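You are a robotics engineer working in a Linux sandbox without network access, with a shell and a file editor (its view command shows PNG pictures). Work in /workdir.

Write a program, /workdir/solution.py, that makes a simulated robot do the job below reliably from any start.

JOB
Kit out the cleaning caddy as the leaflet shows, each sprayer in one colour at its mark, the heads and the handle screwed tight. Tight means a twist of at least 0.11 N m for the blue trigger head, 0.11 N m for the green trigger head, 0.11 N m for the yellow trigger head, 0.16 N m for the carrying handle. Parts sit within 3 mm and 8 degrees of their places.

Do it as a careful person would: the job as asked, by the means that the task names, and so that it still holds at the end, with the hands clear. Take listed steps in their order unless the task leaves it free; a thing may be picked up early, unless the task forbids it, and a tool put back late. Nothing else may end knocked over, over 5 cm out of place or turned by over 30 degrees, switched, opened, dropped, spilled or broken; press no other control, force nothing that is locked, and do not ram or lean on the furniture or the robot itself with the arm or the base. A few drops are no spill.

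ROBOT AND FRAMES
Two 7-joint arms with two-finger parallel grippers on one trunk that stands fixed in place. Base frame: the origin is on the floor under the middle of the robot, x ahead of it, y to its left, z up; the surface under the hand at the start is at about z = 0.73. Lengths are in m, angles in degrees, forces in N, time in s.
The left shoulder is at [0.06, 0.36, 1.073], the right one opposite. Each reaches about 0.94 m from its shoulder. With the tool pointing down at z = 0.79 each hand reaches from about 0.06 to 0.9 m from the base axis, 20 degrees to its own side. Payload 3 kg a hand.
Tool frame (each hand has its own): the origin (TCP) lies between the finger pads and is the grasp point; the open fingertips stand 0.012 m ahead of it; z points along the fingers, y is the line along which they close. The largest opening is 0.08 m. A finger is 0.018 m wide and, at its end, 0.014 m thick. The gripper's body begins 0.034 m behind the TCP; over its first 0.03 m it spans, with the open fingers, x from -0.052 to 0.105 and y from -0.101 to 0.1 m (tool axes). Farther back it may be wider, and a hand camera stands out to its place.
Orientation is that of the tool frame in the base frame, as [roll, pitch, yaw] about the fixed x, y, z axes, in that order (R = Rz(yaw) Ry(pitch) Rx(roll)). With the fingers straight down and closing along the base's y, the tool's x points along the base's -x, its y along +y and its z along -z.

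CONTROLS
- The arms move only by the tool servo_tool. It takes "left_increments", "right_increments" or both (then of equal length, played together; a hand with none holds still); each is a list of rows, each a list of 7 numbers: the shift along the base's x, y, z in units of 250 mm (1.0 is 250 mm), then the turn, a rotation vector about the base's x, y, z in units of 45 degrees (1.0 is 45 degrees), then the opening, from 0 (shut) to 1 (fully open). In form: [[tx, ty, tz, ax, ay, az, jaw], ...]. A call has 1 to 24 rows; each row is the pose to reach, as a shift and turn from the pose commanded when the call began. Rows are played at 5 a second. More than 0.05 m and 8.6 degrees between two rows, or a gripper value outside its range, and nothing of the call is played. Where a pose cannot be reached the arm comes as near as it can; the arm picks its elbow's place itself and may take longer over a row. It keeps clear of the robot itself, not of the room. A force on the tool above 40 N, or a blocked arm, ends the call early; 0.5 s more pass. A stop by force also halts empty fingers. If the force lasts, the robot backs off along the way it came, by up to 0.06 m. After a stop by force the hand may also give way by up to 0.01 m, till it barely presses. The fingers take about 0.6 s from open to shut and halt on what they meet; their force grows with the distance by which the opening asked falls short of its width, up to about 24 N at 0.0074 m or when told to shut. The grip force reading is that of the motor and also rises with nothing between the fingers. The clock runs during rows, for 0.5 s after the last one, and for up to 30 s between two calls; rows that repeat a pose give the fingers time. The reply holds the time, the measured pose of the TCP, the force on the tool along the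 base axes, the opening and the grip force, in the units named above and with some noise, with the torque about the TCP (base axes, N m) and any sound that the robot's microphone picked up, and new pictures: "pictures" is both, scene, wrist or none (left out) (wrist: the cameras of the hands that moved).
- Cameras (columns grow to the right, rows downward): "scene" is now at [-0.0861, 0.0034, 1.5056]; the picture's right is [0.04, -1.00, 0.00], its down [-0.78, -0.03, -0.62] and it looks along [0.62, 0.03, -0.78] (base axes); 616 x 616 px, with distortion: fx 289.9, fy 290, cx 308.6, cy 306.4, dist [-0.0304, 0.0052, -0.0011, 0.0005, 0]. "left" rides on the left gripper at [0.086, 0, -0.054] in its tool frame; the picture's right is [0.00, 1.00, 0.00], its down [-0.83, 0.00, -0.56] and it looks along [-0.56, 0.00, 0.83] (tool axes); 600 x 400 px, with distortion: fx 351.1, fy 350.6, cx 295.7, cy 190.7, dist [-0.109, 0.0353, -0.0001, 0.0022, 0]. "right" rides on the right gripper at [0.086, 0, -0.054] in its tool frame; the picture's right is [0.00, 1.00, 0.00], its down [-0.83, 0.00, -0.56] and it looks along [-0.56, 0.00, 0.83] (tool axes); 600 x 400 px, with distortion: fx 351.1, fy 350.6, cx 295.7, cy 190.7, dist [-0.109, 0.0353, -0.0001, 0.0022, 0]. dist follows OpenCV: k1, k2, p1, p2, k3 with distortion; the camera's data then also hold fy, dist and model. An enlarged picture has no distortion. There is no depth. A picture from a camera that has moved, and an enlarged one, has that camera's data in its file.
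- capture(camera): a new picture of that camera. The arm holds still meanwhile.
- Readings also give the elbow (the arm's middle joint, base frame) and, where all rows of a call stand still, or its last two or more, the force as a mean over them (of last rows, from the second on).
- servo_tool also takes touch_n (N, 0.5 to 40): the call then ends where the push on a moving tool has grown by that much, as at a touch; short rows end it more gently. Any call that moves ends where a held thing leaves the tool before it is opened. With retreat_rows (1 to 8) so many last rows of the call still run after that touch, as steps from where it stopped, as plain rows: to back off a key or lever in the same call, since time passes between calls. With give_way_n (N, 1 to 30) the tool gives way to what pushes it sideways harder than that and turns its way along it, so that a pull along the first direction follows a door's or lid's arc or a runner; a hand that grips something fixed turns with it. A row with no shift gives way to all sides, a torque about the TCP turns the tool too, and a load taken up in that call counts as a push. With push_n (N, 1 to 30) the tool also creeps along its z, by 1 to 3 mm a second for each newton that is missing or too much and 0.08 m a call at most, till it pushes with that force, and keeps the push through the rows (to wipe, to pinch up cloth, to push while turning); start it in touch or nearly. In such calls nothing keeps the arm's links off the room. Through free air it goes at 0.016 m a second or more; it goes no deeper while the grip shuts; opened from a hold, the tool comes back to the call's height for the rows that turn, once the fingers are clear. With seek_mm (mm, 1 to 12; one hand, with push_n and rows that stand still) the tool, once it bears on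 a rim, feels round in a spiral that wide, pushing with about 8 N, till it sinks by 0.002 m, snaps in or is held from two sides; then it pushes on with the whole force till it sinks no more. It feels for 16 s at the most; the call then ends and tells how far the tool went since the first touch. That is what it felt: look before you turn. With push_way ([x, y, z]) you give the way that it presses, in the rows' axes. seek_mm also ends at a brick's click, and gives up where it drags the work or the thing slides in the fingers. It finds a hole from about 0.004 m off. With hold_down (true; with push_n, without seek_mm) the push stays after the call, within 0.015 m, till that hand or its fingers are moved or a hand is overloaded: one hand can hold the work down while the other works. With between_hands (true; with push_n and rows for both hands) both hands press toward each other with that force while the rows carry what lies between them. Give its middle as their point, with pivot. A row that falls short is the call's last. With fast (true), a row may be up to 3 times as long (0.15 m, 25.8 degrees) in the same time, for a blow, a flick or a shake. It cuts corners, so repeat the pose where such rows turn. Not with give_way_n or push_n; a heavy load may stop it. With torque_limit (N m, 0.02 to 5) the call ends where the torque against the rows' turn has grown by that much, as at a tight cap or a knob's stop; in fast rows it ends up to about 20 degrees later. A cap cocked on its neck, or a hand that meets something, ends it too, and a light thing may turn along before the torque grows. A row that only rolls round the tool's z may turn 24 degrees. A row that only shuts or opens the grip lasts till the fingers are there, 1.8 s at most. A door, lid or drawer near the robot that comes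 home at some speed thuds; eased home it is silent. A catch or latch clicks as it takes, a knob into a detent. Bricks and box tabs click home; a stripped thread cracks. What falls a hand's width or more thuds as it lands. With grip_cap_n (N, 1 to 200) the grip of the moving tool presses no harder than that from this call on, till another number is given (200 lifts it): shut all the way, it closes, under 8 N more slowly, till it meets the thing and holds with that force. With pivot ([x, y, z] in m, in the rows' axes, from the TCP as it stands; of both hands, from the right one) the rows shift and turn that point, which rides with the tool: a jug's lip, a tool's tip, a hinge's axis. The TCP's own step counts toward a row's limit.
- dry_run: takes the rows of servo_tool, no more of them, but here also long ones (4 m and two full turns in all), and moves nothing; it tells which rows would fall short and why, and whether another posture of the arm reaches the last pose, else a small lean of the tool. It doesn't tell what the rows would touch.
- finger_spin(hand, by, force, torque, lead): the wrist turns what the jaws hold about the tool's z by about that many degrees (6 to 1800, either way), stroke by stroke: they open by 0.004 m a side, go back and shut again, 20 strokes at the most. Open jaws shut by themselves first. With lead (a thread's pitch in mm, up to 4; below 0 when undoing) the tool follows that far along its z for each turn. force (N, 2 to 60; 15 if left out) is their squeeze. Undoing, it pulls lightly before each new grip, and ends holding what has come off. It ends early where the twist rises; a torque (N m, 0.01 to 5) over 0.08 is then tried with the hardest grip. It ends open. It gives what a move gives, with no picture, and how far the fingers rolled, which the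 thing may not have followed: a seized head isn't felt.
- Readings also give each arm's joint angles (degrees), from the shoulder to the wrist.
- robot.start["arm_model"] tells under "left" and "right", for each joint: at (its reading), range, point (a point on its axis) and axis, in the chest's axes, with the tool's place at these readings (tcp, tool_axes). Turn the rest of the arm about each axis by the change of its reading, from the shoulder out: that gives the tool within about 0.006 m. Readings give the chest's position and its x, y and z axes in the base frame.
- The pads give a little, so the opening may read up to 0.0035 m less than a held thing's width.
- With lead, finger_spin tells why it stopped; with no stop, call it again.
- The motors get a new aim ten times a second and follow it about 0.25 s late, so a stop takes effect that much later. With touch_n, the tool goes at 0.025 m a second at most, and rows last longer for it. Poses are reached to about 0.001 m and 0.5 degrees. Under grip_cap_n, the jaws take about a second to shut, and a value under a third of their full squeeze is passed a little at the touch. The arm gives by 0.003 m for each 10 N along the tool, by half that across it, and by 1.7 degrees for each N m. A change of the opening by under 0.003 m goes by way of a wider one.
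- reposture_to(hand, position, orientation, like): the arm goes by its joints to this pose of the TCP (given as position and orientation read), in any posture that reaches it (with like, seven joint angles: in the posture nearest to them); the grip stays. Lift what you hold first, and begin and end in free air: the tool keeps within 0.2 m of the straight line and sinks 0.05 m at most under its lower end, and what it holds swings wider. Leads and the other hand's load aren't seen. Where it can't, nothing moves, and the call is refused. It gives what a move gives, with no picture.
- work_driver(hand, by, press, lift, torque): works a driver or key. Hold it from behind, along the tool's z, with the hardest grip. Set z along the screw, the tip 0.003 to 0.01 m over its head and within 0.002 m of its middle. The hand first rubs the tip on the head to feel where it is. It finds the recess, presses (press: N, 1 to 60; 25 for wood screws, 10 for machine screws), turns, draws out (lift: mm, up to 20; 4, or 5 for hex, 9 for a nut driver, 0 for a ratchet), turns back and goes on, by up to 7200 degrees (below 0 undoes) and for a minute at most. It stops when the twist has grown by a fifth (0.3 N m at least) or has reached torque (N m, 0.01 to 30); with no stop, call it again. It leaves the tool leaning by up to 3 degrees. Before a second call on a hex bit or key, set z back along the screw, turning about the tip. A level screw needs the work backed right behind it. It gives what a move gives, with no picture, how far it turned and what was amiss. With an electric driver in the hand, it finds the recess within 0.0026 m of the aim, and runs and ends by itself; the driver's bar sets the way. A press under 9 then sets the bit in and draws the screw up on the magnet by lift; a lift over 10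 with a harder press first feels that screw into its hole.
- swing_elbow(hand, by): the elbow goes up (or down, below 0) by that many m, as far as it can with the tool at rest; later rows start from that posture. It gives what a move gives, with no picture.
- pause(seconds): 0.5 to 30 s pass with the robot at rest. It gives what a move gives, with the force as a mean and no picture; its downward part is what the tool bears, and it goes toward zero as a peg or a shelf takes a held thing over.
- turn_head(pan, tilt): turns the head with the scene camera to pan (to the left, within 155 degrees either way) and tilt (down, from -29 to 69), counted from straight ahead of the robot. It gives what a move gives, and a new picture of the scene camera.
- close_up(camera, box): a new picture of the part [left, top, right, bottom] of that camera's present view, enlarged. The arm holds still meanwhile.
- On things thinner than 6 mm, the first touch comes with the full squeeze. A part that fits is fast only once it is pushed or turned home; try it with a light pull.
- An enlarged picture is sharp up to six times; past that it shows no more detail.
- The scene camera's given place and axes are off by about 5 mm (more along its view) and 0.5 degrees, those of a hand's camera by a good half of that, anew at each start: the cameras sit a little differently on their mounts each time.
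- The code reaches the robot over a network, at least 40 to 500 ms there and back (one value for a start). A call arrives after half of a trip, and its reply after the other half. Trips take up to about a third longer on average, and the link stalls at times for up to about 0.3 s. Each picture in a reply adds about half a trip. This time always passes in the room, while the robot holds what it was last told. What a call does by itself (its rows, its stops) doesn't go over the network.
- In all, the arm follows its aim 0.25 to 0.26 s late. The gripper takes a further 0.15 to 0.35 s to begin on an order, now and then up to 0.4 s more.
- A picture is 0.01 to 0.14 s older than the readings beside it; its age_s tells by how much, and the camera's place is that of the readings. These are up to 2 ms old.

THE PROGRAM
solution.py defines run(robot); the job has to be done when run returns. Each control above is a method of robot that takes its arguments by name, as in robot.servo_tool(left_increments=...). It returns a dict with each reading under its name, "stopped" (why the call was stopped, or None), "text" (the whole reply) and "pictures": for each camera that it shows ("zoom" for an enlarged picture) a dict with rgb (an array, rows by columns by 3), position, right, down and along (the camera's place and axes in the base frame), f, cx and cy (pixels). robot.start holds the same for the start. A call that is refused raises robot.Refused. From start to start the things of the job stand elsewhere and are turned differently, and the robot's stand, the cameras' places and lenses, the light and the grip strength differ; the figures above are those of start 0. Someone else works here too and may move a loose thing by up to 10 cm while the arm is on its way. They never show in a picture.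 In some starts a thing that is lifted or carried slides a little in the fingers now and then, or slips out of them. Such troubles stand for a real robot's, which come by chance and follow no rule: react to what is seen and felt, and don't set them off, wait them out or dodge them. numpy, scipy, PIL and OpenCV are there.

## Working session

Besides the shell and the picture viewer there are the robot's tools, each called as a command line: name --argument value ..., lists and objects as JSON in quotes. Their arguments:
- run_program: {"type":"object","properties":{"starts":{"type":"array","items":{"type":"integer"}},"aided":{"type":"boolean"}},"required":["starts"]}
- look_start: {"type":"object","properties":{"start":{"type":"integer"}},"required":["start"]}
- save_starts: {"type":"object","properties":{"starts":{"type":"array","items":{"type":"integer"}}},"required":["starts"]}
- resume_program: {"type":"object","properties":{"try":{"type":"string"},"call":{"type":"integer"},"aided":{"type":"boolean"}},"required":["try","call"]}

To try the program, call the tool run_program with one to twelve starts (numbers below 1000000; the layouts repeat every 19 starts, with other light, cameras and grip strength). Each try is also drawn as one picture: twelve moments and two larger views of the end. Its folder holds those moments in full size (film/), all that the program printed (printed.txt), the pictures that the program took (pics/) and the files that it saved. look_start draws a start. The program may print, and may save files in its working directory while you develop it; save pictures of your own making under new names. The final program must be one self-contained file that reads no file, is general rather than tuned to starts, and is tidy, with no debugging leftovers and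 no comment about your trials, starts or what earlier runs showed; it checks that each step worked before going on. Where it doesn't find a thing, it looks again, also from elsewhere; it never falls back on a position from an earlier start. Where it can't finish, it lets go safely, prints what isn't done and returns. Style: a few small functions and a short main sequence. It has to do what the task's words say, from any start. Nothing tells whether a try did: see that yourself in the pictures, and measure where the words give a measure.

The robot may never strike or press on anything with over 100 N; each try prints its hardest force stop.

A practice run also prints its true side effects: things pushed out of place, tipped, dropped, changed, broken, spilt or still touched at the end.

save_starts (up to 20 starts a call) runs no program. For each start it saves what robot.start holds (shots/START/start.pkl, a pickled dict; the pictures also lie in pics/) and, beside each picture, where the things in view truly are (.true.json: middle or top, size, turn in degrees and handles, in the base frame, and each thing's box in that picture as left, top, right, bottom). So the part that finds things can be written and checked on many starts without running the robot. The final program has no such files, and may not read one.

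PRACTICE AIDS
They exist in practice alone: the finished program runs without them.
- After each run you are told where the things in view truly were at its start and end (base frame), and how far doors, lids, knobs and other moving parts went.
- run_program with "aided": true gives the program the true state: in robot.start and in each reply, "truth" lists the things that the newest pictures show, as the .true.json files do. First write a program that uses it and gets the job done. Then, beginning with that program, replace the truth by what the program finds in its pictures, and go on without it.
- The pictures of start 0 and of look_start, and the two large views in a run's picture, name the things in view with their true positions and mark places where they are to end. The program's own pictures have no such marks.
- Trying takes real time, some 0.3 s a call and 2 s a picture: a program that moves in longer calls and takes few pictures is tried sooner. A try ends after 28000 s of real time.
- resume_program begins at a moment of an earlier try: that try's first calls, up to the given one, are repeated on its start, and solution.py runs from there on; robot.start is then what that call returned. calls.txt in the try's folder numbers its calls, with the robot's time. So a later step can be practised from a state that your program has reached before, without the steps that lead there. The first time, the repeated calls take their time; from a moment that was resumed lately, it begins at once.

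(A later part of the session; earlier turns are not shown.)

```bash
cd /workdir; cat src/e_work.py
```

```text
# ---------------------------------------------------------------- choosing a grasp

Plan = namedtuple("Plan", "cost part arm hold pick place site")  # without a hold, the part is pushed
LEANS = (0, 12, -12, 24, -24, 34, -34, 44, -44, -50, 55)


def grasp(cell, pose, hold, yaw, lean):
    """The aim for a hold: the fingertips reach no further down the part than upright ones, nor to the floor."""
    axis = pose[:3, 2]
    slant = np.degrees(np.arccos(np.clip(-tool_frame([0, 0, 0, yaw, lean])[:3, 2] @ axis, 0, 1)))
    point = carry(pose, hold.point) + (tip_depth(slant) - tip_depth(0)) * axis
    up = across(UP, axis) if abs(axis[2]) < 0.7 else UP
    point += up / up[2] * max(cell.floor(point) + tip_depth(lean) + 0.0015 - point[2], 0) * (not hold.back)
    return backed(np.r_[point, yaw, lean], hold.back)


def laps(aim):
    return [aim + [0, 0, 0, lap, 0] for lap in (-360, 0, 360) if abs(aim[3] + lap) < 280]


def grasps(cell, pose, hold, lean):
    """The aims with this lean whose fingers close as the hold needs."""
    if hold.way is None:
        first = heading(pose[:, 2]) if tilt_of(pose) > 6 else yaw_of(pose)
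        yaws = [yaw for yaw in first + np.arange(0, 360, 15) if abs(frame(yaw=yaw)[:, 1] @ pose[:, 2]) < 0.14]
    else:
        yaws = [heading(pose[:, hold.way]) + side for side in (-90, 90) if abs(pose[2, hold.way]) < 0.4]
    aims = [grasp(cell, pose, hold, wrap(yaw + hold.skew), lean) for yaw in yaws]
    point = carry(pose, hold.point)
    return [lap for aim in aims if np.linalg.norm(aim[:3] - point) < 0.011 + hold.back for lap in laps(aim)]


def placings(grip, goals):
    """Each goal with each aim that has a part there which sits in the hand as grip says."""
    for site in goals:
        tool = site.pose @ np.linalg.inv(grip)
        if abs(tool[2, 1]) < 0.4 and tool[2, 2] < -0.42:
            yield from ((site, aim) for aim in laps(aim_of(tool, 0)))


def lean_cost(lean):
    return (abs(lean) / 14) ** 1.5 / 2


def strain(arm, part, site, hold, aim, cloud):
    """How awkward it is to hold the part at a site with this aim and to lift it away (inf: impossible)."""
    way = way_up(raised(aim, part.lift(site)), 0.1, TABLE + 0.16 + part.shape.top)
    cost = max(arm.posture(point)[1] for point in [aim, *way]) + 10 * arm.avoids(aim)
    if cost == np.inf or aim[2] - tip_depth(aim[4]) < TABLE - 0.004:
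        return np.inf
    gaps = np.min([arm.gaps(point, hold.opening, cloud) for point in (aim, way[0])], axis=0)
    if abs(aim[4]) > 3 and gaps.min() >= 0.004:
        grip = np.linalg.inv(tool_frame(aim)) @ site.pose
        leaning_on = 0 if site.carrier else max(0.006 - part_gap(part, site.pose, cloud), 0)
        gaps = np.r_[gaps, leaning_on + min(part_gap(part, tool_frame(point) @ grip, cloud)
                                            for point in np.linspace(*way[:2], 6)[1:])]
    return np.inf if gaps.min() < 0.004 else cost + np.sum(np.maximum(2.2 - gaps / 0.01, 0) ** 2)


def plan_move(cell, part, start, goals, leans=LEANS, skews=(0,), without=None):
    """The easiest way to take the part from start to one of the goals, or None."""
    best, cloud, known = Plan(np.inf, *[None] * 6), cell.cloud(part, without), {}
    itself, around = carry(start.pose, part.shape.cloud), lru_cache(None)(lambda *spot: nearby(cloud, spot))
    holds = [(hold, 0) for hold in part.kind.holds]
    if goals and not goals[0].carrier and not start.standing:
        holds += [(hold, 2) for hold in part.kind.more_holds]
    holds = [(hold._replace(skew=skew), extra + abs(skew) / 10) for skew in skews for hold, extra in holds]

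    def cost_at(arm, site, hold, aim):
        key = (arm, hold.opening, *np.round(aim * [1000, 1000, 1000, 1, 1]))
        if key not in known:
            known[key] = strain(arm, part, site, hold, aim, around(*np.round(site.middle / 0.04) * 0.04))
        return known[key]

    for lean, (hold, extra) in itertools.product(leans, holds):
        picks = grasps(cell, start.pose, hold, lean) if lean_cost(lean) + extra < best.cost else []
        for pick, arm in itertools.product(picks, cell.arms):
            cost = lean_cost(lean) + extra + abs(pick[3] - arm.aim[3]) / 200 + 0.7 * (arm.aim[1] * arm.outwards > 0.42)
            if cost >= best.cost or cost + cost_at(arm, start, hold, pick) >= best.cost:
                continue
            if (extra or start.fallen) and arm.gaps(pick, hold.opening - 0.002, itself).min() < 0.001:
                continue
            cost, tool = cost + cost_at(arm, start, hold, pick), tool_frame(pick)
            squared = part.squared(start.pose, hold, tool[:3, 1])
            if hold.skew:
                cost += 500 * max(cell.overlap(part, squared) - cell.overlap(part, start.pose), 0)
            for site, place in placings(np.linalg.inv(tool) @ squared, goals):
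                total = cost + lean_cost(place[4]) + abs(place[3] - pick[3]) / 200 + min(tilt_of(site.pose), 30) / 8
                if total < best.cost and total + cost_at(arm, site, hold, place) < best.cost:
                    best = Plan(total + cost_at(arm, site, hold, place), part, arm, hold, pick, place, site)
    return best if best.arm else None


def spare_sites(cell, part, attitude, *tilts):
    """Places with room to put the part down, righted from an attitude until one of these tilts is left."""
    cloud, sites = cell.cloud(part), []
    spots = box(np.arange(0.32, 0.81, 0.04), np.arange(-0.48, 0.49, 0.04), [TABLE])
    spots = spots[cell.inland(spots) > (0.2 if part.kind.steady is None else 0.05 + part.shape.top / 2)]
    merit = np.minimum(KDTree(cloud[:, :2]).query(spots[:, :2])[0], 0.14)
    merit -= 0.1 * np.linalg.norm(spots - (0.48, part.pose[1, 3] / 2, TABLE), axis=1)
    for _ in range(5):
        spot = spots[merit.argmax()]
        merit[np.linalg.norm(spots - spot, axis=1) < 0.15] = -np.inf
        for tilt, yaw in itertools.product(set(tilts), range(0, 360, 30)):
            pose = frame(yaw=yaw) @ swung(attitude, np.zeros(3), attitude[:3, 2], UP, tilt)
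            corners = carry(pose, part.shape.corners)
            sites.append(part.at(frame(spot - [*corners[:, :2].mean(0), corners[:, 2].min()]) @ pose))
    return [site for site in sites if part_gap(part, site.pose, cloud) > 0.02]


def goals_of(cell, part):
    """Where the part should go next: from upside down onto its side, from there upright, and then to its entry."""
    steady = part.kind.steady
    if tilt_of(part.pose) > 125:
        tips = [rolled(20, way) for way in range(0, 360, 90)]
        return [site for tip in tips for site in spare_sites(cell, part, part.pose @ tip, 100)]
    if part.fallen and steady is not None:
        return spare_sites(cell, part, part.pose, 0, steady / 2, steady)
    return part.alike(part.entry)


def stopovers(cell, part):
    """Where the part can be put for a while, lying or standing as it does now."""
    if part.spares and not part.fallen:
        return [site for site in cell.homes(part) if site in part.spares]
    sites = spare_sites(cell, part, part.pose, tilt_of(part.pose) if part.fallen else 0)
    return [site for k, site in enumerate(sites)
            if all(part.shape.apart(site.pose, earlier.pose) > 0.002 for earlier in sites[max(k - 11, 0):k])]


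def plan_stopover(cell, part):
    """A move of the part to a place from which it can go on."""
    goals, plans = goals_of(cell, part), []
    for site in stopovers(cell, part):
        if len(plans) < 8 and (plan := plan_move(cell, part, part, part.alike(site))):
            if onward := plan_move(cell, part, site, goals):
                plans.append(plan._replace(cost=plan.cost + onward.cost))
    return min(plans, key=lambda plan: plan.cost, default=None)


def plan_clearing(cell, part, site, decisive):
    """A move of a neighbour away from the site; if decisive, of one that alone keeps the hand from there."""
    def distance(thing):
        return cdist(carry(thing.pose, thing.shape.cloud)[:, :2], site.middle[None, :2]).min()

    rack = cell.rack
    if not rack.spares:  # the rack is no part of the caddy, so it is shifted only a little
        rack.spares = [rack.at(frame(shift) @ rack.pose) for shift in lathe((0.033, 0), sides=8)]
    for other in sorted(cell.others(part), key=distance):
        if not isinstance(other, Part) or other.carrier or any(t.carrier is other for t in cell.others()):
            continue
        if distance(other) > 0.2 or decisive and not plan_move(cell, part, site, [site], without=other):
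            continue
        for spare in sorted(stopovers(cell, other), key=lambda s: -min(distance(s), 0.2)):
            if distance(spare) > distance(other) + 0.01 and part_gap(other, spare.pose, cell.cloud(other)) > 0.008:
                if plan := plan_move(cell, other, other, [spare] if other is rack else other.alike(spare)):
                    return plan
    return None


def slides(cell, part):
    """Where the part has room to slide or swing to, the most open places first, each with the point to push at."""
    cloud, heights = nearby(cell.cloud(part), part.middle), carry(part.pose, part.shape.corners)[:, 2]
    walls, tall = (cloud[cloud[:, 2] > height] for height in (heights.min() + 0.003, heights.min() + 0.04))
    least, options = min(part_gap(part, part.pose, walls) - 0.002, 0.003), []
    paths = [(part.middle, [frame(0.005 * step * way) for step in range(1, 49)]) for way in lathe((1, 0), sides=16)]
    for ends, way in itertools.product(((0.15, 0.7), (0.85, 0.3)), (-5, 5)) if part.fallen else ():
        point, pivot = carry(part.pose, np.outer(ends, part.shape.top * UP))
        paths.append((point, [frame(pivot, way * step) @ frame(-pivot) for step in range(1, 13)]))
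    for point, path in paths:
        for step, change in enumerate(path, 1):
            site = part.at(change @ part.pose)
            gap = part_gap(part, site.pose, walls)
            if gap < least or cell.inland(site.middle) < min(cell.inland(part.middle), 0.1) or site.middle[0] > 0.88:
                break
            if step in (6, 12, 18, 24, 36, 48):
                room = cdist(site.middle[None, :2], tall[:, :2]).min(initial=0.13) + gap - step / 1500
                options.append((room, site, point, carry(change, point) - point))
    return [option[1:] for option in sorted(options, key=lambda option: -option[0])]


def plan_push(cell, part, site, point, shift):
    """The easiest way for the shut fingers to bring the part to a site by shifting this point of it."""
    itself, cloud = carry(part.pose, part.shape.cloud), nearby(cell.cloud(part), point + shift / 2)
    front, best = itself[abs((itself - point) @ np.cross(UP, unit(shift))) < 0.014], None
    start = point - (np.max((point - front) @ unit(shift)) + 0.021) * unit(shift)
    depths = {max(z, itself[:, 2].min() + 0.003) for z in (front[:, 2].mean() - 0.008, front[:, 2].max() - 0.012)}
    for lean, yaw, depth, arm in itertools.product((0, 24, -24, 44, -44, 60), range(-180, 181, 20), depths, cell.arms):
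        first = np.r_[start[:2], depth + tip_depth(lean), yaw, lean]
        line = np.linspace(first, first + np.r_[shift + 0.01 * unit(shift), 0, 0], 7)
        cost = lean_cost(lean) + max(arm.posture(aim)[1] for aim in line) + 10 * arm.avoids(first)
        if cost < (best.cost if best else np.inf) and arm.gaps(first, 0, itself).min() > 0.003:
            if all(arm.gaps(aim, 0, cloud).min() > 0.0025 for aim in line):
                best = Plan(cost, part, arm, None, first, line[-1], site)
    return best


def plan_raking(cell, part):
    """A push that brings the part into the open, if possible so far that it can be grasped."""
    options = slides(cell, part)
    helpful = (option for option in options if plan_move(cell, part, option[0], option[:1], leans=(0, 24, -24)))
    return next(filter(None, (plan_push(cell, part, *option) for option in itertools.chain(helpful, options))), None)


def plan_detour(cell, part):
    """A move that brings the part nearer to being mounted, where it cannot go on directly."""
    site = part if plan_move(cell, part, part.entry, [part.entry]) else part.entry
    if site is part and plan_move(cell, part, part, [part]):
        plan = plan_stopover(cell, part)
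    else:
        plan = plan_clearing(cell, part, site, decisive=True)
    if not plan and site is part and not part.carrier:
        sites = [alike for spare in stopovers(cell, part) for alike in part.alike(spare)]
        plan = plan_move(cell, part, part, sites, skews=(20, -20, 40, -40, 60, -60)) or plan_raking(cell, part)
    if plan := plan or plan_clearing(cell, part, site, decisive=False):
        return plan
    raise Impasse(f"there is no room to grasp the {part.name}")


# ---------------------------------------------------------------- picking and placing

def take(cell, plan):
    """Grasp the part, by what the hand's camera shows on the way down."""
    arm, hold, part, planned = plan.arm, plan.hold, plan.part, plan.part.pose

    def aim():
        return grasp(cell, part.pose, hold, plan.pick[3] + yaw_of(part.pose @ np.linalg.inv(planned)), plan.pick[4])

    arm.opening = hold.opening
    cell.travel(arm, backed(aim(), 0.045), look=True)
    view = arm.view()
    for thing in dict.fromkeys((part.ground, part)):
        cell.confirm(thing, view, 0.01)
    cell.look_around(view, part.middle, part.ground)
    met = arm.move(backed(aim(), 0.045), aim(), step=0.005, touch_n=6, look=True)
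    if not met or np.linalg.norm((arm.aim - aim())[:3]) < 0.003:
        cell.confirm(part, arm.view(), 0.007 if part.fallen else 0.003)
        arm.play(arm.rest(0.0))
    if abs(arm.read("opening") - hold.width) > 0.004:
        arm.barred.append(arm.aim)
        cell.missing.append(part)
        raise Trouble(f"the {part.name} could not be grasped")
    part.pose = part.squared(part.pose, hold, arm.pose[:3, 1])
    part.rest_on(arm)
    part.place[1, 3] -= carry(part.place, hold.point)[1]
    arm.held, arm.took, part.hold = part, arm.aim, hold


def let_go(arm, look=False):
    """Open the fingers and draw them back."""
    arm.held = None
    arm.play(arm.rest(min(arm.read("opening") + 0.014, 0.08)))
    arm.move(raised(arm.aim, 0.004), backed(raised(arm.aim, 0.004), 0.042), step=0.02, look=look)


def gauge(cell, arm):
    """Measure how the held part sits in the fingers: as before, unless the picture shows that it has slid."""
    part, view, closing = arm.held, arm.view(), arm.pose[:3, 1]
    axis, others = across(part.pose[:3, 2] - 0.01 * arm.pose[:3, 2], closing), cell.others(part)
    about = frame(arm.pose[:3, 3], axes=np.c_[np.cross(closing, axis), closing, axis])
    best, spin = part.at(part.pose), 0.3 if part.hold.way else 8
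    quality = fit(best, [view], others, (2, 0.3, 0, 1, 3, spin), about)
    for swing in (0, -8, 8, -16, 16):
        if quality < 0.7 or not swing:
            slid = part.at(about @ nudge(np.r_[0, 0, 0, 0, swing, 0]) @ np.linalg.inv(about) @ part.pose)
            better = measure(slid, view, others, (3, 0.3, 4, 2, 5, spin), (12, 0, 18, 5, 12, 0), about) - 0.06
            if better > quality:
                best, quality = slid, better
    if quality > 0.35:
        part.pose = part.shape.spun_like(best.pose, part.pose)


def holding(arm, site, yaw):
    """The aim, near this yaw, at which the held part is just over the site."""
    part = arm.held
    aim = aim_of(site.pose @ np.linalg.inv(part.place), yaw)
    aim[:3] += (site.pose - tool_frame(aim) @ part.place)[:3, 3]
    return raised(aim, part.lift(site))


def line_up(cell, arm, site):
    """The aim that has the held part just over the site, by what the camera shows of both."""
    part, base, view = arm.held, site.carrier, arm.view()
    gauge(cell, arm)
    if base:
        cell.confirm(base.ground, view, 0.012)
    if base and base.carrier:
        fit(base, [view], cell.others(base), (1, 1, 0, 0, 0, 1), reach=REACH[1:])
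    aim = holding(arm, site, arm.aim[3])
    seated = raised(aim, part.hold.short - part.lift(site))
    if arm.posture(seated)[1] == np.inf or arm.gaps(seated, arm.read("opening"), cell.cloud(part)).min() < -0.004:
        raise Trouble(f"the {part.name} has slid too far in the fingers")
    return aim


def head_for(arm, aim):
    """Waypoints to an aim close ahead: onto the line of its fingers, then along it."""
    return backed(aim, max((aim - arm.aim)[:3] @ tool_frame(aim)[:3, 2], 0)), aim


def approach(cell, arm, site):
    """Bring the held part down to just over the site; return the aim that centres it there."""
    for _ in range(4):
        aim = line_up(cell, arm, site)
        if np.linalg.norm((aim - arm.aim)[:3]) < 0.003 and np.abs(aim - arm.aim)[3:].max() < 2:
            return aim
        if arm.move(*head_for(arm, aim), step=0.01, touch_n=5, look=True):
            arm.move(backed(raised(arm.aim, 0.005), 0.012), look=True)
        check_grip(arm)
    raise Trouble(f"the {arm.held.name} cannot be lined up")


def check_grip(arm):
    if not arm.grips():
        raise Trouble(f"the {arm.held.name} has slipped out")


def insert(cell, arm, site):
    """Let the held part down until it bears; feel for the way in where it bears too early."""
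    part = arm.held

    def is_in():
        check_grip(arm)
        note("miss", part.name, (part.pose - site.pose)[:3, 3] * 1000)
        return (part.pose - site.pose)[2, 3] - part.hold.short < (0.005 if part.thread else 0.003)

    for _ in range(3):
        above = approach(cell, arm, site)
        arm.move(above, raised(above, part.hold.short - part.lift(site) - 0.003), step=0.005, touch_n=4)
        if not is_in():
            arm.play(arm.rest() * 2, push_n=6, seek_mm=3, push_way=[0, 0, -1])
        if not is_in():
            gauge(cell, arm)
        if is_in():
            return
        arm.move(raised(arm.aim, above[2] + 0.01 - arm.aim[2]), look=True)
    raise Trouble(f"the {part.name} does not go in")


def lower(cell, arm, site):
    """Let the held part down at a site: into or onto another thing, or until it touches the table."""
    if site.carrier:
        insert(cell, arm, site)
    else:
        above = line_up(cell, arm, site)
        arm.move(*head_for(arm, above), raised(above, -arm.held.lift(site) - 0.01), step=0.005, touch_n=3)
        check_grip(arm)


def release(cell, arm, part, site):
    """Let go of the part and measure whether it sits at the site."""
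    turn = yaw_of(np.linalg.inv(site.pose) @ part.pose)
    part.carrier, part.place = site.carrier, site.place @ frame(yaw=turn)
    let_go(arm, look=True)
    view, others, upright = arm.view(), cell.others(part), part.place
    if not site.carrier:
        if not (site.standing and cell.spot(part, view)):
            cell.missing.append(part)
        return
    cell.spot(site.ground, view)
    quality = measure(part, view, others, (2, 2, 2, 2, 2, 10), (5, 5, 12, 10, 10, 10), doubt=0.35)
    note("settled", part.name, quality, (part.pose - site.pose)[:3, 3] * 1000, tilt_of(part.pose), wrap(yaw_of(part.pose) - yaw_of(site.pose)))
    if quality < 0.3 or not part.sits(site):
        cell.missing.append(part)
        raise Trouble(f"the {part.name} does not seem to be seated")
    part.place = upright
    fit(part, [view], others, (1, 1, 0, 0, 0, 5), reach=REACH[1:])


def fetch(cell, plan):
    """Fetch the part and let it down at the plan's site, still holding it."""
    arm, lift = plan.arm, plan.part.lift(plan.part)
    take(cell, plan)
    cell.travel(arm, backed(holding(arm, plan.site, plan.place[3]), 0.03), raised(arm.aim, lift), look=True)
    lower(cell, arm, plan.site)


def push(cell, plan):
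    """Push the part along with the fingertips, gently, and leave it to be looked for."""
    arm, part = plan.arm, plan.part
    arm.opening = 0.001
    cell.travel(arm, backed(plan.pick, 0.045))
    cell.missing.append(part)
    if arm.move(plan.pick, step=0.005, touch_n=4) or arm.move(plan.place, step=0.005, touch_n=4):
        arm.barred.append(plan.pick)
    gone = unit(plan.place[:3] - plan.pick[:3]) * np.linalg.norm((arm.aim - plan.pick)[:2])
    part.pose = frame(gone) @ part.pose
    arm.move(backed(arm.aim - np.r_[0.004 * unit(gone), 0, 0], 0.045), step=0.01)


# ---------------------------------------------------------------- screwing

def stroke(arm, part):
    """Turn the part as far as the wrist goes, slowly toward the thread's end; tell whether it stopped."""
    lowest, left = arm.lowest_yaw(), part.thread.turn - part.turned
    start, stopped = arm.aim[3], None
    for yaw, pace in ((max(lowest, start - left + 40), 15), (lowest, 4 if left > -60 else 8)):
        if yaw < arm.aim[3] - 0.5 and not stopped:
            stopped = arm.play(arm.stretch(np.r_[arm.aim[:3], yaw, 0], turn=pace), push_n=4, torque_limit=0.12)
    part.wind(start - arm.aim[3])
    return stopped


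def regrasp(arm, part):
    """Let go, turn the hand back by half a turn above the part, and grasp it again."""
    width = arm.read("opening")
    again = np.r_[carry(part.pose, part.hold.point), arm.aim[3] + 180, 0]
    rows = arm.rest(width + 0.028) + arm.stretch(raised(again, 0.03) - [0, 0, 0, 180, 0]) + arm.rest()
    rows += arm.stretch(raised(again, 0.03), turn=22.5) + arm.rest() + arm.stretch(again, 0.015) + arm.rest(0.0)
    if arm.play(rows) or abs(arm.read("opening") - width) > 0.003:
        raise Trouble(f"the {part.name} could not be grasped again")


def tighten(arm, part):
    """Turn on in small steps until the twist is ample, if possible with the part square; tell whether it came to be."""
    twists = [0, 0]
    while len(twists) < 12:
        arm.play(arm.stretch(np.r_[arm.aim[:3], arm.aim[3] - 2.5, 0]) + arm.rest())
        twists.append(arm.read("ft_torque")[2])
        part.wind(2.5)
        if np.mean(twists[-2:]) > part.thread.twist * (1 if part.turned > part.thread.turn - 1.5 else 1.6):
            note("tightened", part.name, part.turned, twists)
            return True
        if len(twists) > 4 and max(twists[-3:]) < 0.06:
            break
    note("not tightened", part.name, part.turned, twists)
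    return False


def screw(cell, part):
    """Turn the part that sits on its thread down it, half a turn to a stroke, until it is tight."""
    arm = part.carrier
    if arm in cell.arms and (abs(arm.aim[4]) > 2.5 or np.linalg.norm((arm.pose - part.pose)[:2, 3]) > 0.003):
        release(cell, arm, part, part.entry)
    if part.carrier not in cell.arms:
        plan = plan_move(cell, part, part, [part], leans=[0])
        if plan is None:
            raise Impasse(f"no hand can turn the {part.name}")
        take(cell, plan)
    arm, arm.held = part.carrier, None
    part.rest_on(part.seat.carrier)
    arm.play(arm.stretch(np.r_[arm.aim[:4], 0]), push_n=4)
    while part.turned < part.thread.turn + 400:
        if stroke(arm, part) and tighten(arm, part):
            return release(cell, arm, part, part.seat)
        if arm.aim[3] < arm.lowest_yaw() + 90:
            regrasp(arm, part)
    raise Impasse(f"the thread of the {part.name} does not take")


# ---------------------------------------------------------------- the job

def choose(cell, todo):
    """The plan for the next move."""
    plans = []
    for part in sorted(todo, key=lambda part: not part.fallen):
        if plan := plan_move(cell, part, part, goals_of(cell, part)):
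            plans.append(plan)
            if plan.cost < 4 or part.fallen or todo is cell.steps[-1]:
                return plan
        elif part.fallen:
            return plan_detour(cell, part)
    return min(plans, key=lambda plan: plan.cost) if plans else plan_detour(cell, todo[0])


def advance(cell, todo):
    """Mount one of these parts, or make way for one."""
    part = next((part for part in todo if part.carrier is part.seat.carrier), None)
    if part is None:
        plan = choose(cell, todo)
        part = plan.part
        note("plan", part.name, plan.arm.side, plan.cost, plan.hold and plan.hold.width, plan.pick, plan.place, tilt_of(part.pose), tilt_of(plan.site.pose), plan.site.carrier and plan.site.carrier.name)
        if not plan.hold:
            return push(cell, plan)
        fetch(cell, plan)
        if not (part.thread and plan.site.carrier):
            release(cell, plan.arm, part, plan.site)
        if plan.site.ground is not cell.caddy:
            return
    if part.thread:
        screw(cell, part)
    part.place = part.shape.spun_like(part.place, part.seat.place)
    todo.remove(part)


def put_aside(cell, arm):
    """Put the held part down wherever that is easiest."""
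    part, cloud = arm.held, cell.cloud(arm.held)
    attitude = tool_frame(arm.took) @ part.place
    tilts = [tilt_of(attitude)] + ([] if part.kind.steady is None else [0, min(part.kind.steady, tilt_of(attitude))])
    sites = [alike for site in cell.homes(part) if site in part.spares for alike in part.alike(site)]
    sites += spare_sites(cell, part, attitude, *tilts)
    options = [(strain(arm, part, site, part.hold, aim, cloud) + lean_cost(aim[4]) + tilt_of(site.pose) / 4
                + abs(aim[3] - arm.aim[3]) / 100 + 20 * (not site.carrier), site, aim)
               for site, aim in placings(part.place, sites)]
    cost, site, aim = min(options, key=lambda option: option[0], default=(np.inf, None, None))
    if cost == np.inf:
        raise Impasse(f"there is no room to put the {part.name} down")
    cell.travel(arm, backed(holding(arm, site, aim[3]), 0.1), look=True)
    lower(cell, arm, site)
    release(cell, arm, part, site)


def review(cell, views):
    """Take up again a screwed part that these views show knocked round."""
    for part, step in cell.step_of.items():
        if part.thread and part not in step:
            seen, others = part.at(part.pose), cell.others(part)
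            snap(seen, views, others, (1, 1, 0, 0, 0, 25))
            if fit(seen, views, others, (2, 2, 0, 0, 0, 10)) > 0.55:
                back = wrap(yaw_of(seen.pose) - yaw_of(part.pose))
                note("reviewed", part.name, back)
                if back > 4 and plan_move(cell, part, seen, [seen], leans=[0]):
                    part.wind(-back)
                    step.append(part)


def recover(cell):
    """After a setback: find what has gone missing, and empty the hands safely."""
    for arm in cell.arms:
        if arm.held and not arm.grips():
            arm.held.rest_on(None)
            cell.missing.append(arm.held)
            arm.held = None
        if not arm.held and arm.opening == 0:
            let_go(arm)
        if abs(arm.read("joint angles")[0]) > 100:
            cell.park(arm)
            arm.unwind()
    while cell.missing or any(arm.held for arm in cell.arms):
        if cell.missing:
            review(cell, cell.find(cell.missing[0])[:4])
        else:
            put_aside(cell, next(arm for arm in cell.arms if arm.held))


def proceed(cell):
    """Make one move in the first of the leaflet's steps that is not done."""
    recover(cell)
    advance(cell, next(step for step in cell.steps if step))


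def persist(action, cell):
    """Try an action until it goes through without a setback."""
    for _ in range(8):
        try:
            return action(cell)
        except Trouble as trouble:
            print(f"Setback: {trouble}.")
            note("SETBACK", trouble)
    raise Impasse("too many setbacks")


def work(cell):
    persist(Cell.survey, cell)
    for _ in range(45):
        persist(proceed, cell)
        if not any(cell.steps):
            return
    raise Impasse("too many moves")


def withdraw(cell):
    """Set down what a hand still holds, and take both hands clear."""
    for arm in cell.arms:
        if arm.held and arm.grips():
            arm.move(raised(arm.aim, TABLE - arm.aim[2]), step=0.005, touch_n=3)
        if arm.opening == 0:
            let_go(arm)
        cell.park(arm)


def run(robot):
    cell = Cell(robot)
    try:
        work(cell)
    except Impasse as trouble:
        print(f"Stopped: {trouble}. Not done: {', '.join(part.name for step in cell.steps for part in step)}.")
    withdraw(cell)
```

```bash
cd /workdir; cat src/d_cell.py
```

```text
# ---------------------------------------------------------------- the work place

class Hold(namedtuple("Hold", "point width way short back skew")):
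    """Grasp point and width (m), the part's axis along which the fingers close (None: across a round piece),
    how far (m) short of its seat they have to let the part go, how far (m) they stay back from the point,
    and how far (degrees) the part has to swing round as they close."""

    @property
    def opening(self):
        skew = np.radians(abs(self.skew))
        return min((self.width + 0.018 * np.sin(skew)) / np.cos(skew) + 0.016, 0.08)


# Degrees and m until it is tight, and the twist (N m) to apply.
Thread = namedtuple("Thread", "turn travel twist")
# The holds to mount it with, further ones for a fallen part, the tilt from which it rights itself
# (None: it cannot stand), how far (m) it slides in or on, and its thread.
Kind = namedtuple("Kind", "holds more_holds steady depth thread", defaults=[None])


def hold_at(height, width, way=None, x=0, short=0, back=0):
    return Hold(np.array([x, 0, height]) / 1000, width / 1000, way, short / 1000, back / 1000, 0)


BOTTLE = Kind([hold_at(93, 26.5)], [hold_at(55, 44, 0), hold_at(55, 44, 1)], 14, 0.022)
RING = Kind([hold_at(14.5, 36)], [], 30, 0.026)
TUBE = Kind([hold_at(105.5, 11), hold_at(91, 24.5, short=18)],
            [*[hold_at(z, 6) for z in (70, 45, 20)], hold_at(94, 1, 2, back=19.5)], None, 0.09)
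HEAD = Kind([hold_at(43.5, 19.5, 1)], [hold_at(44, 67, 0, x=-9), hold_at(10, 33), hold_at(44, 19.5, 1, x=-15)],
            12, 0.014, Thread(735, 0.005, 0.2))
HANDLE = Kind([hold_at(145, 17, 1)], [hold_at(112, 13), hold_at(70, 13)], 0, 0.012, Thread(1438, 0.005, 0.225))
BRUSH = Kind([hold_at(51, 30)], [hold_at(26, 45)], 20, 0.022)
PUMICE = Kind([hold_at(35.5, 34, 1), hold_at(35.5, 59, 0)], [hold_at(22, 34, 1, x) for x in (-18, 0, 18)], 14, 0.022)
FUNNEL = Kind([hold_at(51, 11)], [hold_at(8, 49)], 24, 0.008)
RACK = Kind([hold_at(103, 43, 1)], [], 0, 0)


class Part(Thing):
    """A thing to be mounted on base, with its foot at seat (mm, in the base's frame)."""

    def __init__(self, name, shape, kind, base=None, seat=(0, 0, 0)):
        super().__init__(name, shape)
        self.kind, self.thread = kind, kind.thread
        self.seat = self.entry = self.at(frame(np.array(seat) / 1000), base)
        if self.thread:
            self.entry = self.at(self.seat.place @ frame(self.thread.travel * UP, self.thread.turn), base)
        self.spares, self.turned, self.hold = [], 0, None

    def alike(self, site):
        """The site, and the same after each turn that makes no difference."""
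        return [self.at(site.place @ frame(yaw=yaw), site.carrier) for yaw in range(0, 360, self.shape.period or 15)]

    def squared(self, pose, hold, closing):
        """The pose that fingers closing along this line bring the part to."""
        way = across(closing, pose[:3, 2]) if hold.way is None else pose[:3, hold.way]
        return swung(pose, carry(pose, hold.point), way * np.sign(way @ closing), closing)

    def wind(self, turn):
        """Note that the part has gone this far down its thread."""
        self.turned += turn
        left = self.thread.travel * max(1 - self.turned / self.thread.turn, 0)
        self.place = self.seat.place @ frame(left * UP, yaw_of(self.place) - turn)

    def lift(self, site):
        """How far the part has to rise straight up from a site to come free."""
        return 0.024 if site.carrier is None else self.kind.depth + 0.006


WHOLE_TABLE = ((0.16, 1.1), (-0.75, 0.75))
Guess = namedtuple("Guess", "merit quality thing")
VARIATIONS = np.vstack([way * np.diag([0, 0, size, *[1.3 * size] * 3])[2:] for size in (24, 12) for way in (1, -1)])
WALL = box([0.37], np.arange(-0.7, 0.7, 0.025), np.arange(0, 0.6, 0.025))  # behind the table, from its middle


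class Cell:
    """The two arms and what is known of the things on the table."""

    def __init__(self, robot):
        self.robot, self.arms = robot, [Arm(robot, "left"), Arm(robot, "right")]
        self.leaflet, self.rack = Thing("leaflet", leaflet_shape()), Part("rack", rack_shape(), RACK)
        self.caddy = caddy = Thing("caddy", caddy_shape())
        self.marks = Thing("marks", Shape(*MARKS), frame(), caddy)
        bottles = [Part(f"{c} bottle", bottle_shape(c), BOTTLE, caddy, (*SOCKETS[c], 8)) for c in COLOURS]
        pairs = list(zip(COLOURS, bottles))
        rings = [Part(f"{c} neck ring", ring_shape(c), RING, b, (0, 0, 78)) for c, b in pairs]
        self.tubes = [Part(f"dip tube of the {c} bottle", tube_shape(), TUBE, b, (0, 0, 14)) for c, b in pairs]
        heads = [Part(f"{c} trigger head", head_shape(c), HEAD, b, (0, 0, 90)) for c, b in pairs]
        handle = Part("handle", handle_shape(), HANDLE, caddy, (*STUD, 30))
        brush = Part("brush", brush_shape(), BRUSH, caddy, (*BRUSH_POCKET, 8))
        pumice = Part("pumice", pumice_shape(), PUMICE, caddy, (*PUMICE_POCKET, 8))
        funnel = Part("funnel", funnel_shape(), FUNNEL, caddy, (*BOSS, 30))
        self.steps = [bottles, rings, list(self.tubes), heads, [handle], [brush, pumice, funnel]]
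        self.step_of = {part: step for step in self.steps for part in step}
        self.loose = [self.leaflet, caddy, self.rack, handle, *heads, *bottles, funnel, brush, *rings, pumice]
        for tube in self.tubes:
            tube.spares = [tube.at(frame((x, 0, 0.016)), self.rack) for x in (-0.05, 0, 0.05)]
        self.missing = []
        self.table = Thing("table", table_shape())
        self.trunk = np.vstack([lathe(*[(0.11, z) for z in np.arange(0.74, 1.2, 0.02)], at=arm.shoulder)
                                for arm in self.arms])

    def others(self, *leave_out):
        return [t for t in self.loose + self.tubes if t.place is not None and t not in leave_out]

    def cloud(self, *leave_out):
        """Points on all that the hands have to keep clear of."""
        wall = [] if self.table.place is None else [carry(self.table.pose, WALL)]
        return np.vstack([self.trunk, *wall, *[carry(t.pose, t.shape.cloud) for t in self.others(*leave_out)]])

    def inland(self, points):
        """How far these points lie within the table's edges."""
        return (self.table.shape.corners.max(0) - abs(carry(np.linalg.inv(self.table.pose), points)))[..., :2].min(-1)

    def overlap(self, part, pose):
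        """How far the part at a pose would reach into other things."""
        points = carry(pose, part.shape.cloud)
        return max(0, *[-part_gap(other, other.pose, points) for other in self.others(part)])

    def floor(self, point):
        """The height of what lies under a point: the table, or the caddy's top."""
        x, y, _ = abs(carry(np.linalg.inv(self.caddy.pose), point))
        return TABLE + (0.03 if x < 0.15 and y < 0.08 else 0)

    # ------------------------------------------------------------ getting about

    def headroom(self, start, goal):
        """How high above the table a way leads over the loose things, also over one that has been moved meanwhile."""
        line, tops = np.linspace(start[:2], goal[:2], 20), [0.03]
        for thing in self.others(self.caddy, self.leaflet):
            if not thing.carrier:
                distance = np.linalg.norm(line - thing.middle[:2], axis=1).min() - thing.shape.radius
                tops.append(np.interp(distance, (0.15, 0.25), (min(thing.shape.top, 0.105), 0)))
        return max(tops) + 0.02

    def route(self, arm, goal):
        """Waypoints to the goal: up and away, across at a clear height, and down again."""
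        cloud, held = self.cloud(arm.held), arm.held
        hang = np.linalg.norm(carry(held.place, held.shape.corners), axis=1).max() if held else 0.015

        def room(aims):
            for start, end in zip(aims, aims[1:]):
                count = np.ceil(max(np.linalg.norm((end - start)[:3]) / 0.025, abs(end - start)[3:].max() / 12))
                for aim in np.linspace(start, end, int(count) + 1)[1:]:
                    yield arm.gaps(aim, arm.read("opening") if held else arm.opening, cloud).min()
                    yield part_gap(held, tool_frame(aim) @ held.place, cloud) - 0.01 if held else 1

        def best_back(aim):
            return max((0, 0.05, 0.1, 0.15) if abs(aim[4]) > 3 else [0],
                       key=lambda back: min([0.02, *room(way_up(aim, back, TABLE + 0.2 + hang)[:3])]) - back / 100)

        def way(first, last):
            return way_up(arm.aim, backs[0], first) + way_up(goal, backs[1], last)[::-1]

        def clear(first, last):
            return all(gap > 0.02 for gap in room(way(first, last)[2:6]))

        backs = best_back(arm.aim), best_back(goal)
        heights = np.arange(TABLE + hang + (self.headroom(arm.aim, goal) if held else 0.125), 1.2, 0.015)
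        high = next((height for height in heights if clear(height, height)), heights[-1])
        return way(next((height for height in heights if height < high and clear(height, high)), high), high)

    def travel(self, arm, goal, *first, look=False):
        """Take the arm to the goal by way of first, with the other arm out of the way."""
        for other in self.arms:
            if other is not arm:
                self.park(other)
        here = arm.aim
        arm.aim = first[-1] if first else here
        waypoints, arm.aim = self.route(arm, goal), here
        if stopped := arm.move(*first, *waypoints, look=look):
            if arm.grips() or not arm.held:
                arm.barred.append(goal)
            raise Trouble(stopped)

    def park(self, arm):
        """Put the arm out to its side, clear of the other one and of the scene camera's view."""
        aim = np.array([0.48, 0.52 * arm.outwards, 1.1, -60 * arm.outwards, 0])
        if np.linalg.norm((arm.aim - aim)[:3]) > 0.02:
            arm.move(*self.route(arm, aim))

    def glance(self, arm, aim):
        arm.opening = arm.opening if arm.held else 0.08
        self.travel(arm, aim, look=True)
        return arm.view()

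    def vantage(self, arm, spot, distance, turn, lean):
        """The nearest aim, in reach and clear of all things, from which the camera looks at the spot: none or one."""
        cloud, yaw = self.cloud(arm.held), arm.bearing(spot) - turn * arm.outwards
        aims = [sighting(spot, distance + further, yaw, lean) for further in np.arange(0, 0.2, 0.02)]
        return [aim for aim in aims if arm.posture(aim)[1] < np.inf and not arm.avoids(aim)
                and arm.gaps(aim, 0.08, cloud).min() > 0.03][:1]

    def surround(self, spot):
        """Close views of a spot from four sides, as far as an arm reaches them."""
        ways = (-80, 0), (-20, 28), (40, 0), (160, 0), (-130, 10), (100, 10), (-45, -15), (0, -15), (30, 45)
        options = [[(arm, aim) for way in ways for aim in self.vantage(arm, spot, 0.25, *way)][:4]
                   for arm in sorted(self.arms, key=lambda arm: (bool(arm.held), -spot[1] * arm.outwards))]
        chosen = max(options, key=lambda option: min(len(option), 3))
        return [self.glance(*option) for option in sorted(chosen, key=lambda option: option[1][3] * option[0].outwards)]

    # ------------------------------------------------------------ the first look

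    def calibrate(self, arm, views):
        """Find how the hand's camera sits on its mount, from pictures of the caddy taken all round it."""
        middle = carry(self.caddy.pose, 0.03 * UP)
        for way in ((0.31, 85, 0), (0.29, 0, 20), (0.31, -85, 0)):
            views += [self.glance(arm, aim) for aim in self.vantage(arm, middle, *way)]
        others, slack, trials = self.others(self.caddy), (10, 10, 0, 0, 0, 2, 3, 3, 3, 0.4, 0.4, 0.4, 0.3), []
        for shift in box((0, -5, 5), (0, -5, 5), [0]):
            seen = self.caddy.at(self.caddy.pose)
            for view in views:
                view.mount = np.r_[shift, np.zeros(4)]
            snap(seen, views[-3:], others, (20, 20, 0, 0, 0, 3))
            quality = fit(seen, views, others, slack, reach=(8, 6, 4, 3, 2, 1.5, 1, 1))
            trials.append((quality - np.linalg.norm(shift) / 500, seen.pose, views[0].mount))
        quality, pose, mount = max(trials, key=lambda trial: trial[0])
        if quality < 0.65:
            raise Trouble("the caddy is not seen clearly")
        self.caddy.pose = pose
        for camera in [arm, *views]:
            camera.mount = mount

    def overview(self):
        """Two enlarged pictures of the table from the scene camera."""
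        whole, views = View(self.robot.start["pictures"]["scene"]), []
        for arm in self.arms:
            self.park(arm)
        hands = [finger for arm in self.arms for finger in arm.fingers()]
        for y in ((-0.12, 0.62), (-0.62, 0.12)):
            pixels = whole.pixels(np.vstack([box([0.22], y, [TABLE]), box([1.05], y, [TABLE + 0.28])]))
            limits = np.clip([pixels.min(0), pixels.max(0)], 0, whole.size - 1).astype(int)
            reply = self.robot.close_up(camera="scene", box=limits.ravel().tolist())
            views.append(View(reply["pictures"]["zoom"], fingers=hands))
        return views

    def align(self, scene):
        """Find how the scene camera sits on its mount, from where it shows the caddy."""
        seen = self.caddy.at(self.caddy.pose)
        snap(seen, scene, [], (30, 30, 0, 0, 0, 2))
        shift = 1000 * (self.caddy.pose - seen.pose)[:3, 3] @ scene[0].given[:3, :3]
        for view in scene:
            view.mount = view.mount + np.r_[shift / 2, np.degrees([-shift[1], shift[0]]) / 2000, 0, 0]
        fit(self.caddy, scene, [], (0, 0, 0, 0, 0, 0, 4, 4, 6, 0.4, 0.4, 0.5, 0), reach=(10, 8, 6, 4, 3))

    def survey(self):
        """Look over the table with all three cameras, calibrate them, and find every thing."""
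        seen = {arm: [self.glance(arm, aim) for aim in lookouts(arm)[:3]] for arm in self.arms}
        scene = self.overview()
        views = scene + [view for arm in self.arms for view in seen[arm]]
        if not self.recognise(self.caddy, views, reach=(10, 7, 5)):
            self.find(self.caddy)
        self.align(scene)
        if not self.recognise(self.leaflet, scene, reach=(10, 7, 5)):
            self.find(self.leaflet)
        self.table.place = frame((*self.leaflet.pose[:2, 3] - (0.18, 0), TABLE))
        snap(self.table, scene, self.others(), (110, 120, 0, 0, 0, 3))
        if fit(self.table, views, self.others(), reach=(20, 12, 8)) < 0.4:
            raise Trouble("the table's edges are not seen clearly")
        for arm in self.arms[::-1]:
            self.calibrate(arm, seen[arm])
            views += seen[arm][3:]
        self.align(scene)
        fit(self.leaflet, views, [self.caddy], reach=(8, 6, 4, 3))
        self.missing = [thing for thing in self.loose[2:] if not self.recognise(thing, views)]
        if self.rack in self.missing:
            self.find(self.rack)
        for tube, hole in zip(self.tubes, self.tubes[0].spares):
            tube.carrier, tube.place = self.rack, hole.place

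    # ------------------------------------------------------------ finding things

    def recognise(self, thing, views, area=WHOLE_TABLE, reach=(6, 5, 3, 2), others=None):
        """Seek a thing standing on the table in these views; where it isn't seen, nothing changes."""
        others = others or self.others(thing)
        found, best = search(thing, views, others, area), 0.3
        for score, pose in found:
            if score > max(0.3, 0.6 * found[0][0]) and best < 0.75:
                guess = thing.at(pose)
                wide = min(max(8, 300 * thing.shape.radius), 35)
                snap(guess, views, others, (wide, wide, 0, 0, 0, thing.shape.leeway))
                quality = fit(guess, views, others, reach=reach)
                if quality > best:
                    thing.carrier, thing.place, best = None, guess.pose, quality + 0.03
        return best > 0.3

    def backdrop(self, part):
        """The things against which a part's colours cannot be told."""
        return [self.marks, *self.others(part, self.caddy, self.rack)]

    def homes(self, part):
        """The vacant sites that are made for the part."""
        sites = [site for site in (part.entry, part.seat, *part.spares) if site.ground.place is not None]
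        twins = [other for other in self.others(part) if other in self.tubes and part in self.tubes]
        return [site for site in sites if not any(twin.sits(site) for twin in twins)]

    def credible(self, part, guess, views):
        """Whether two views at least show the part at a guess, in its colours and in front of what is behind it."""
        others, least = self.others(part), -0.2 if any(guess.sits(site) for site in self.homes(part)) else 0.08
        views = [view for view in views if len(outline(view, guess, others)[0]) > 15]
        if len(views) < 2:
            return False
        colour = np.mean([likeness(guess, view, evidence(view, guess, self.backdrop(part)), guess.pose[None], halo=False)
                          for view in views])
        return colour > least and belied(guess, views, others) < 0.6 + max(colour, 0)

    def judge(self, part, views, pose):
        """The part fitted to the views from this pose on, with how well and how much of it they bear out."""
        guess, others = part.at(part.shape.most_upright(pose)), self.others(part)
        snap(guess, views, others, (4, 4, 4, 6, 6, 6), frame(guess.middle))
        quality = fit(guess, views, others, TUMBLED, frame(guess.middle))
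        return Guess(quality * sum(len(outline(view, guess, others)[0]) for view in views) ** 0.3, quality, guess)

    def identify(self, part, views, spot):
        """Seek a part near a spot, however it lies, in close views; where it isn't seen, nothing changes."""
        homes, middle = self.homes(part), frame(part.shape.middle)
        poses = [site.pose for site in homes if np.linalg.norm((site.middle - spot)[:2]) < 0.15]
        guesses = [self.judge(part, views, pose) for pose in poses + search_tumbled(part, views, self.backdrop(part), spot)]
        for change in VARIATIONS if guesses else ():
            best = max(guesses, key=lambda guess: guess.merit).thing
            guesses.append(self.judge(part, views, best.pose @ middle @ nudge(change) @ np.linalg.inv(middle)))
        found = next((guess.thing.pose for guess in sorted(guesses, key=lambda guess: -guess.merit)
                      if guess.quality > 0.5 and self.credible(part, guess.thing, views)), None)
        if found is None:
            return False
        part.carrier, part.place, others = None, found, self.others(part)
        if part.standing:
            part.place = frame((*found[:2, 3], TABLE), yaw_of(found))
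            fit(part, views, others)
        part.rest_on(next((site.carrier for site in homes if part.sits(site)), None))
        part.turned = part.turned if part.carrier else 0
        note("identified", part.name, max(g.quality for g in guesses), part.pose[:3, 3] * 1000, tilt_of(part.pose), part.carrier and part.carrier.name)
        return True

    def likeliest_spot(self, part, views, tried):
        """Where the part's colour stands out most in these views, away from the spots already tried."""
        spots = box(*[np.arange(*span, 0.008) for span in WHOLE_TABLE], TABLE + np.array([0.012, 0.04, 0.07]))
        spots = spots[self.inland(spots) > 0]
        on_wood = part.shape.colour != "beech" or len(views) > 14  # wood on wood is hard to tell, so that comes last
        maps = (evidence(view, part, self.backdrop(part) if on_wood else self.others(part)) for view in views)
        score = prominence(part, views, maps, spots[:, None])[:, 0]
        if tried:
            distance = cdist(spots[:, :2], np.array(tried)[:, :2])
            score *= (distance.min(1) > 0.04) / (1 + distance[:, 0] / 0.3)
        return spots[score.argmax()] if score.max() > 0.12 else None

    def find(self, thing):
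        """Look for a thing from one place after another, beginning where it was last seen; return the views."""
        posts, views, tried, spot = [(arm, aim) for arm in self.arms for aim in lookouts(arm)], [], [], None
        may_fall = thing not in (self.caddy, self.leaflet, self.rack)
        if thing.place is not None:
            last = thing.middle
            posts.sort(key=lambda post: np.linalg.norm(carry(tool_frame(post[1]), CAMERA + 0.48 * SIGHT) - last))
            if may_fall:
                spot = last if thing.carrier else np.r_[last[:2], self.floor(last) + 0.02]
        while posts:
            if spot is not None and len(tried) < 2 + len(views) // 6:
                close = self.surround(spot)
                views += close
                tried.append(spot)
                if self.identify(thing, close, spot):
                    break
            else:
                views.append(self.glance(*posts.pop(0)))
                if not may_fall and self.recognise(thing, views):
                    break
            spot = self.likeliest_spot(thing, views, tried) if may_fall and len(views) > 1 else None
        else:
            raise Impasse(f"the {thing.name} is nowhere to be seen")
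        self.missing = [other for other in self.missing if other is not thing]
        for view in views:
            self.look_around(view, thing.middle, thing)
        return views

    def spot(self, thing, view):
        """Measure a thing in a close view, and seek it anew where it is no longer in its place."""
        before, others = thing.place, self.others(thing)
        if thing.carrier:
            quality = measure(thing, view, others, (3, 3, 2, 2, 2, 5), (5, 5, 4, 0, 0, 10), doubt=0.4)
        elif thing.standing:
            quality = measure(thing, view, others, STANDING, (14, 14, 0, 0, 0, thing.shape.leeway))
        else:
            quality = measure(thing, view, others, STANDING, (8, 8, 0, 0, 0, 10), frame(thing.middle), doubt=0.5)
        if quality < 0.6 and self.shows(thing, view) < -0.1:
            quality = 0
        if quality < 0.6 and thing.standing:
            rival = thing.at(before)
            if self.recognise(rival, [view], before[:2, 3:] + [-0.15, 0.15], others=others):
                if (better := fit(rival, [view], others)) > max(quality + 0.07, 0.45):
                    thing.place, quality = rival.place, better
        thing.place = thing.shape.spun_like(thing.place, before) if quality >= 0.35 else before
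        return quality >= 0.35

    def confirm(self, thing, view, within):
        """Measure a thing, if it is in view, that has to be within this distance of where it was believed to be."""
        before = thing.pose
        if len(outline(view, thing, self.others(thing))[0]) < 20:
            return
        if not self.spot(thing, view):
            self.missing.append(thing)
            raise Trouble(f"the {thing.name} is gone from its place")
        if thing.shape.apart(thing.pose, before) > within:
            raise Trouble(f"the {thing.name} has moved")

    def look_around(self, view, spot, *leave_out):
        """Make sure that the things near a spot are still where they were."""
        for thing in self.others(self.leaflet, *leave_out):
            if not thing.carrier and np.linalg.norm((thing.middle - spot)[:2]) < 0.25 and self.shows(thing, view) < -0.3:
                self.confirm(thing, view, 0.01)

    def shows(self, thing, view):
        """From -1 to 1: how well the colours in the view bear out that the thing is in its place."""
        maps = evidence(view, thing, [t for t in self.others(thing) if t is not thing.carrier])
        maps = {colour: image for colour, image in maps.items() if colour not in ("white", "pale")}
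        return likeness(thing, view, maps, thing.pose[None], halo=False)[0] if maps else 1


def lookouts(arm):
    """Aims from which the hand's camera sees a good part of the table."""
    spots = [(0.42, 0.26, 0, 24), (0.74, 0.26, 0, 6), (0.5, 0.33, -60, 0), (0.4, 0.05, -50, 10), (0.4, 0.42, 50, 10),
             (0.68, 0.1, -80, 10), (0.68, 0.4, 70, 10), (0.3, 0.2, 0, 40)]
    return [sighting(np.array([x, y * arm.outwards, TABLE]), 0.48, yaw * arm.outwards, lean) for x, y, yaw, lean in spots]


def part_gap(part, pose, cloud):
    local = carry(np.linalg.inv(pose), cloud)
    return min(s.gap(local) for s in part.shape.solids)


def nearby(cloud, point):
    """The part of the cloud that a hand at this point, or its forearm, may come near."""
    return cloud[np.linalg.norm((cloud - point)[:, :2], axis=1) < np.where(cloud[:, 2] > TABLE + 0.04, 0.5, 0.3)]
```

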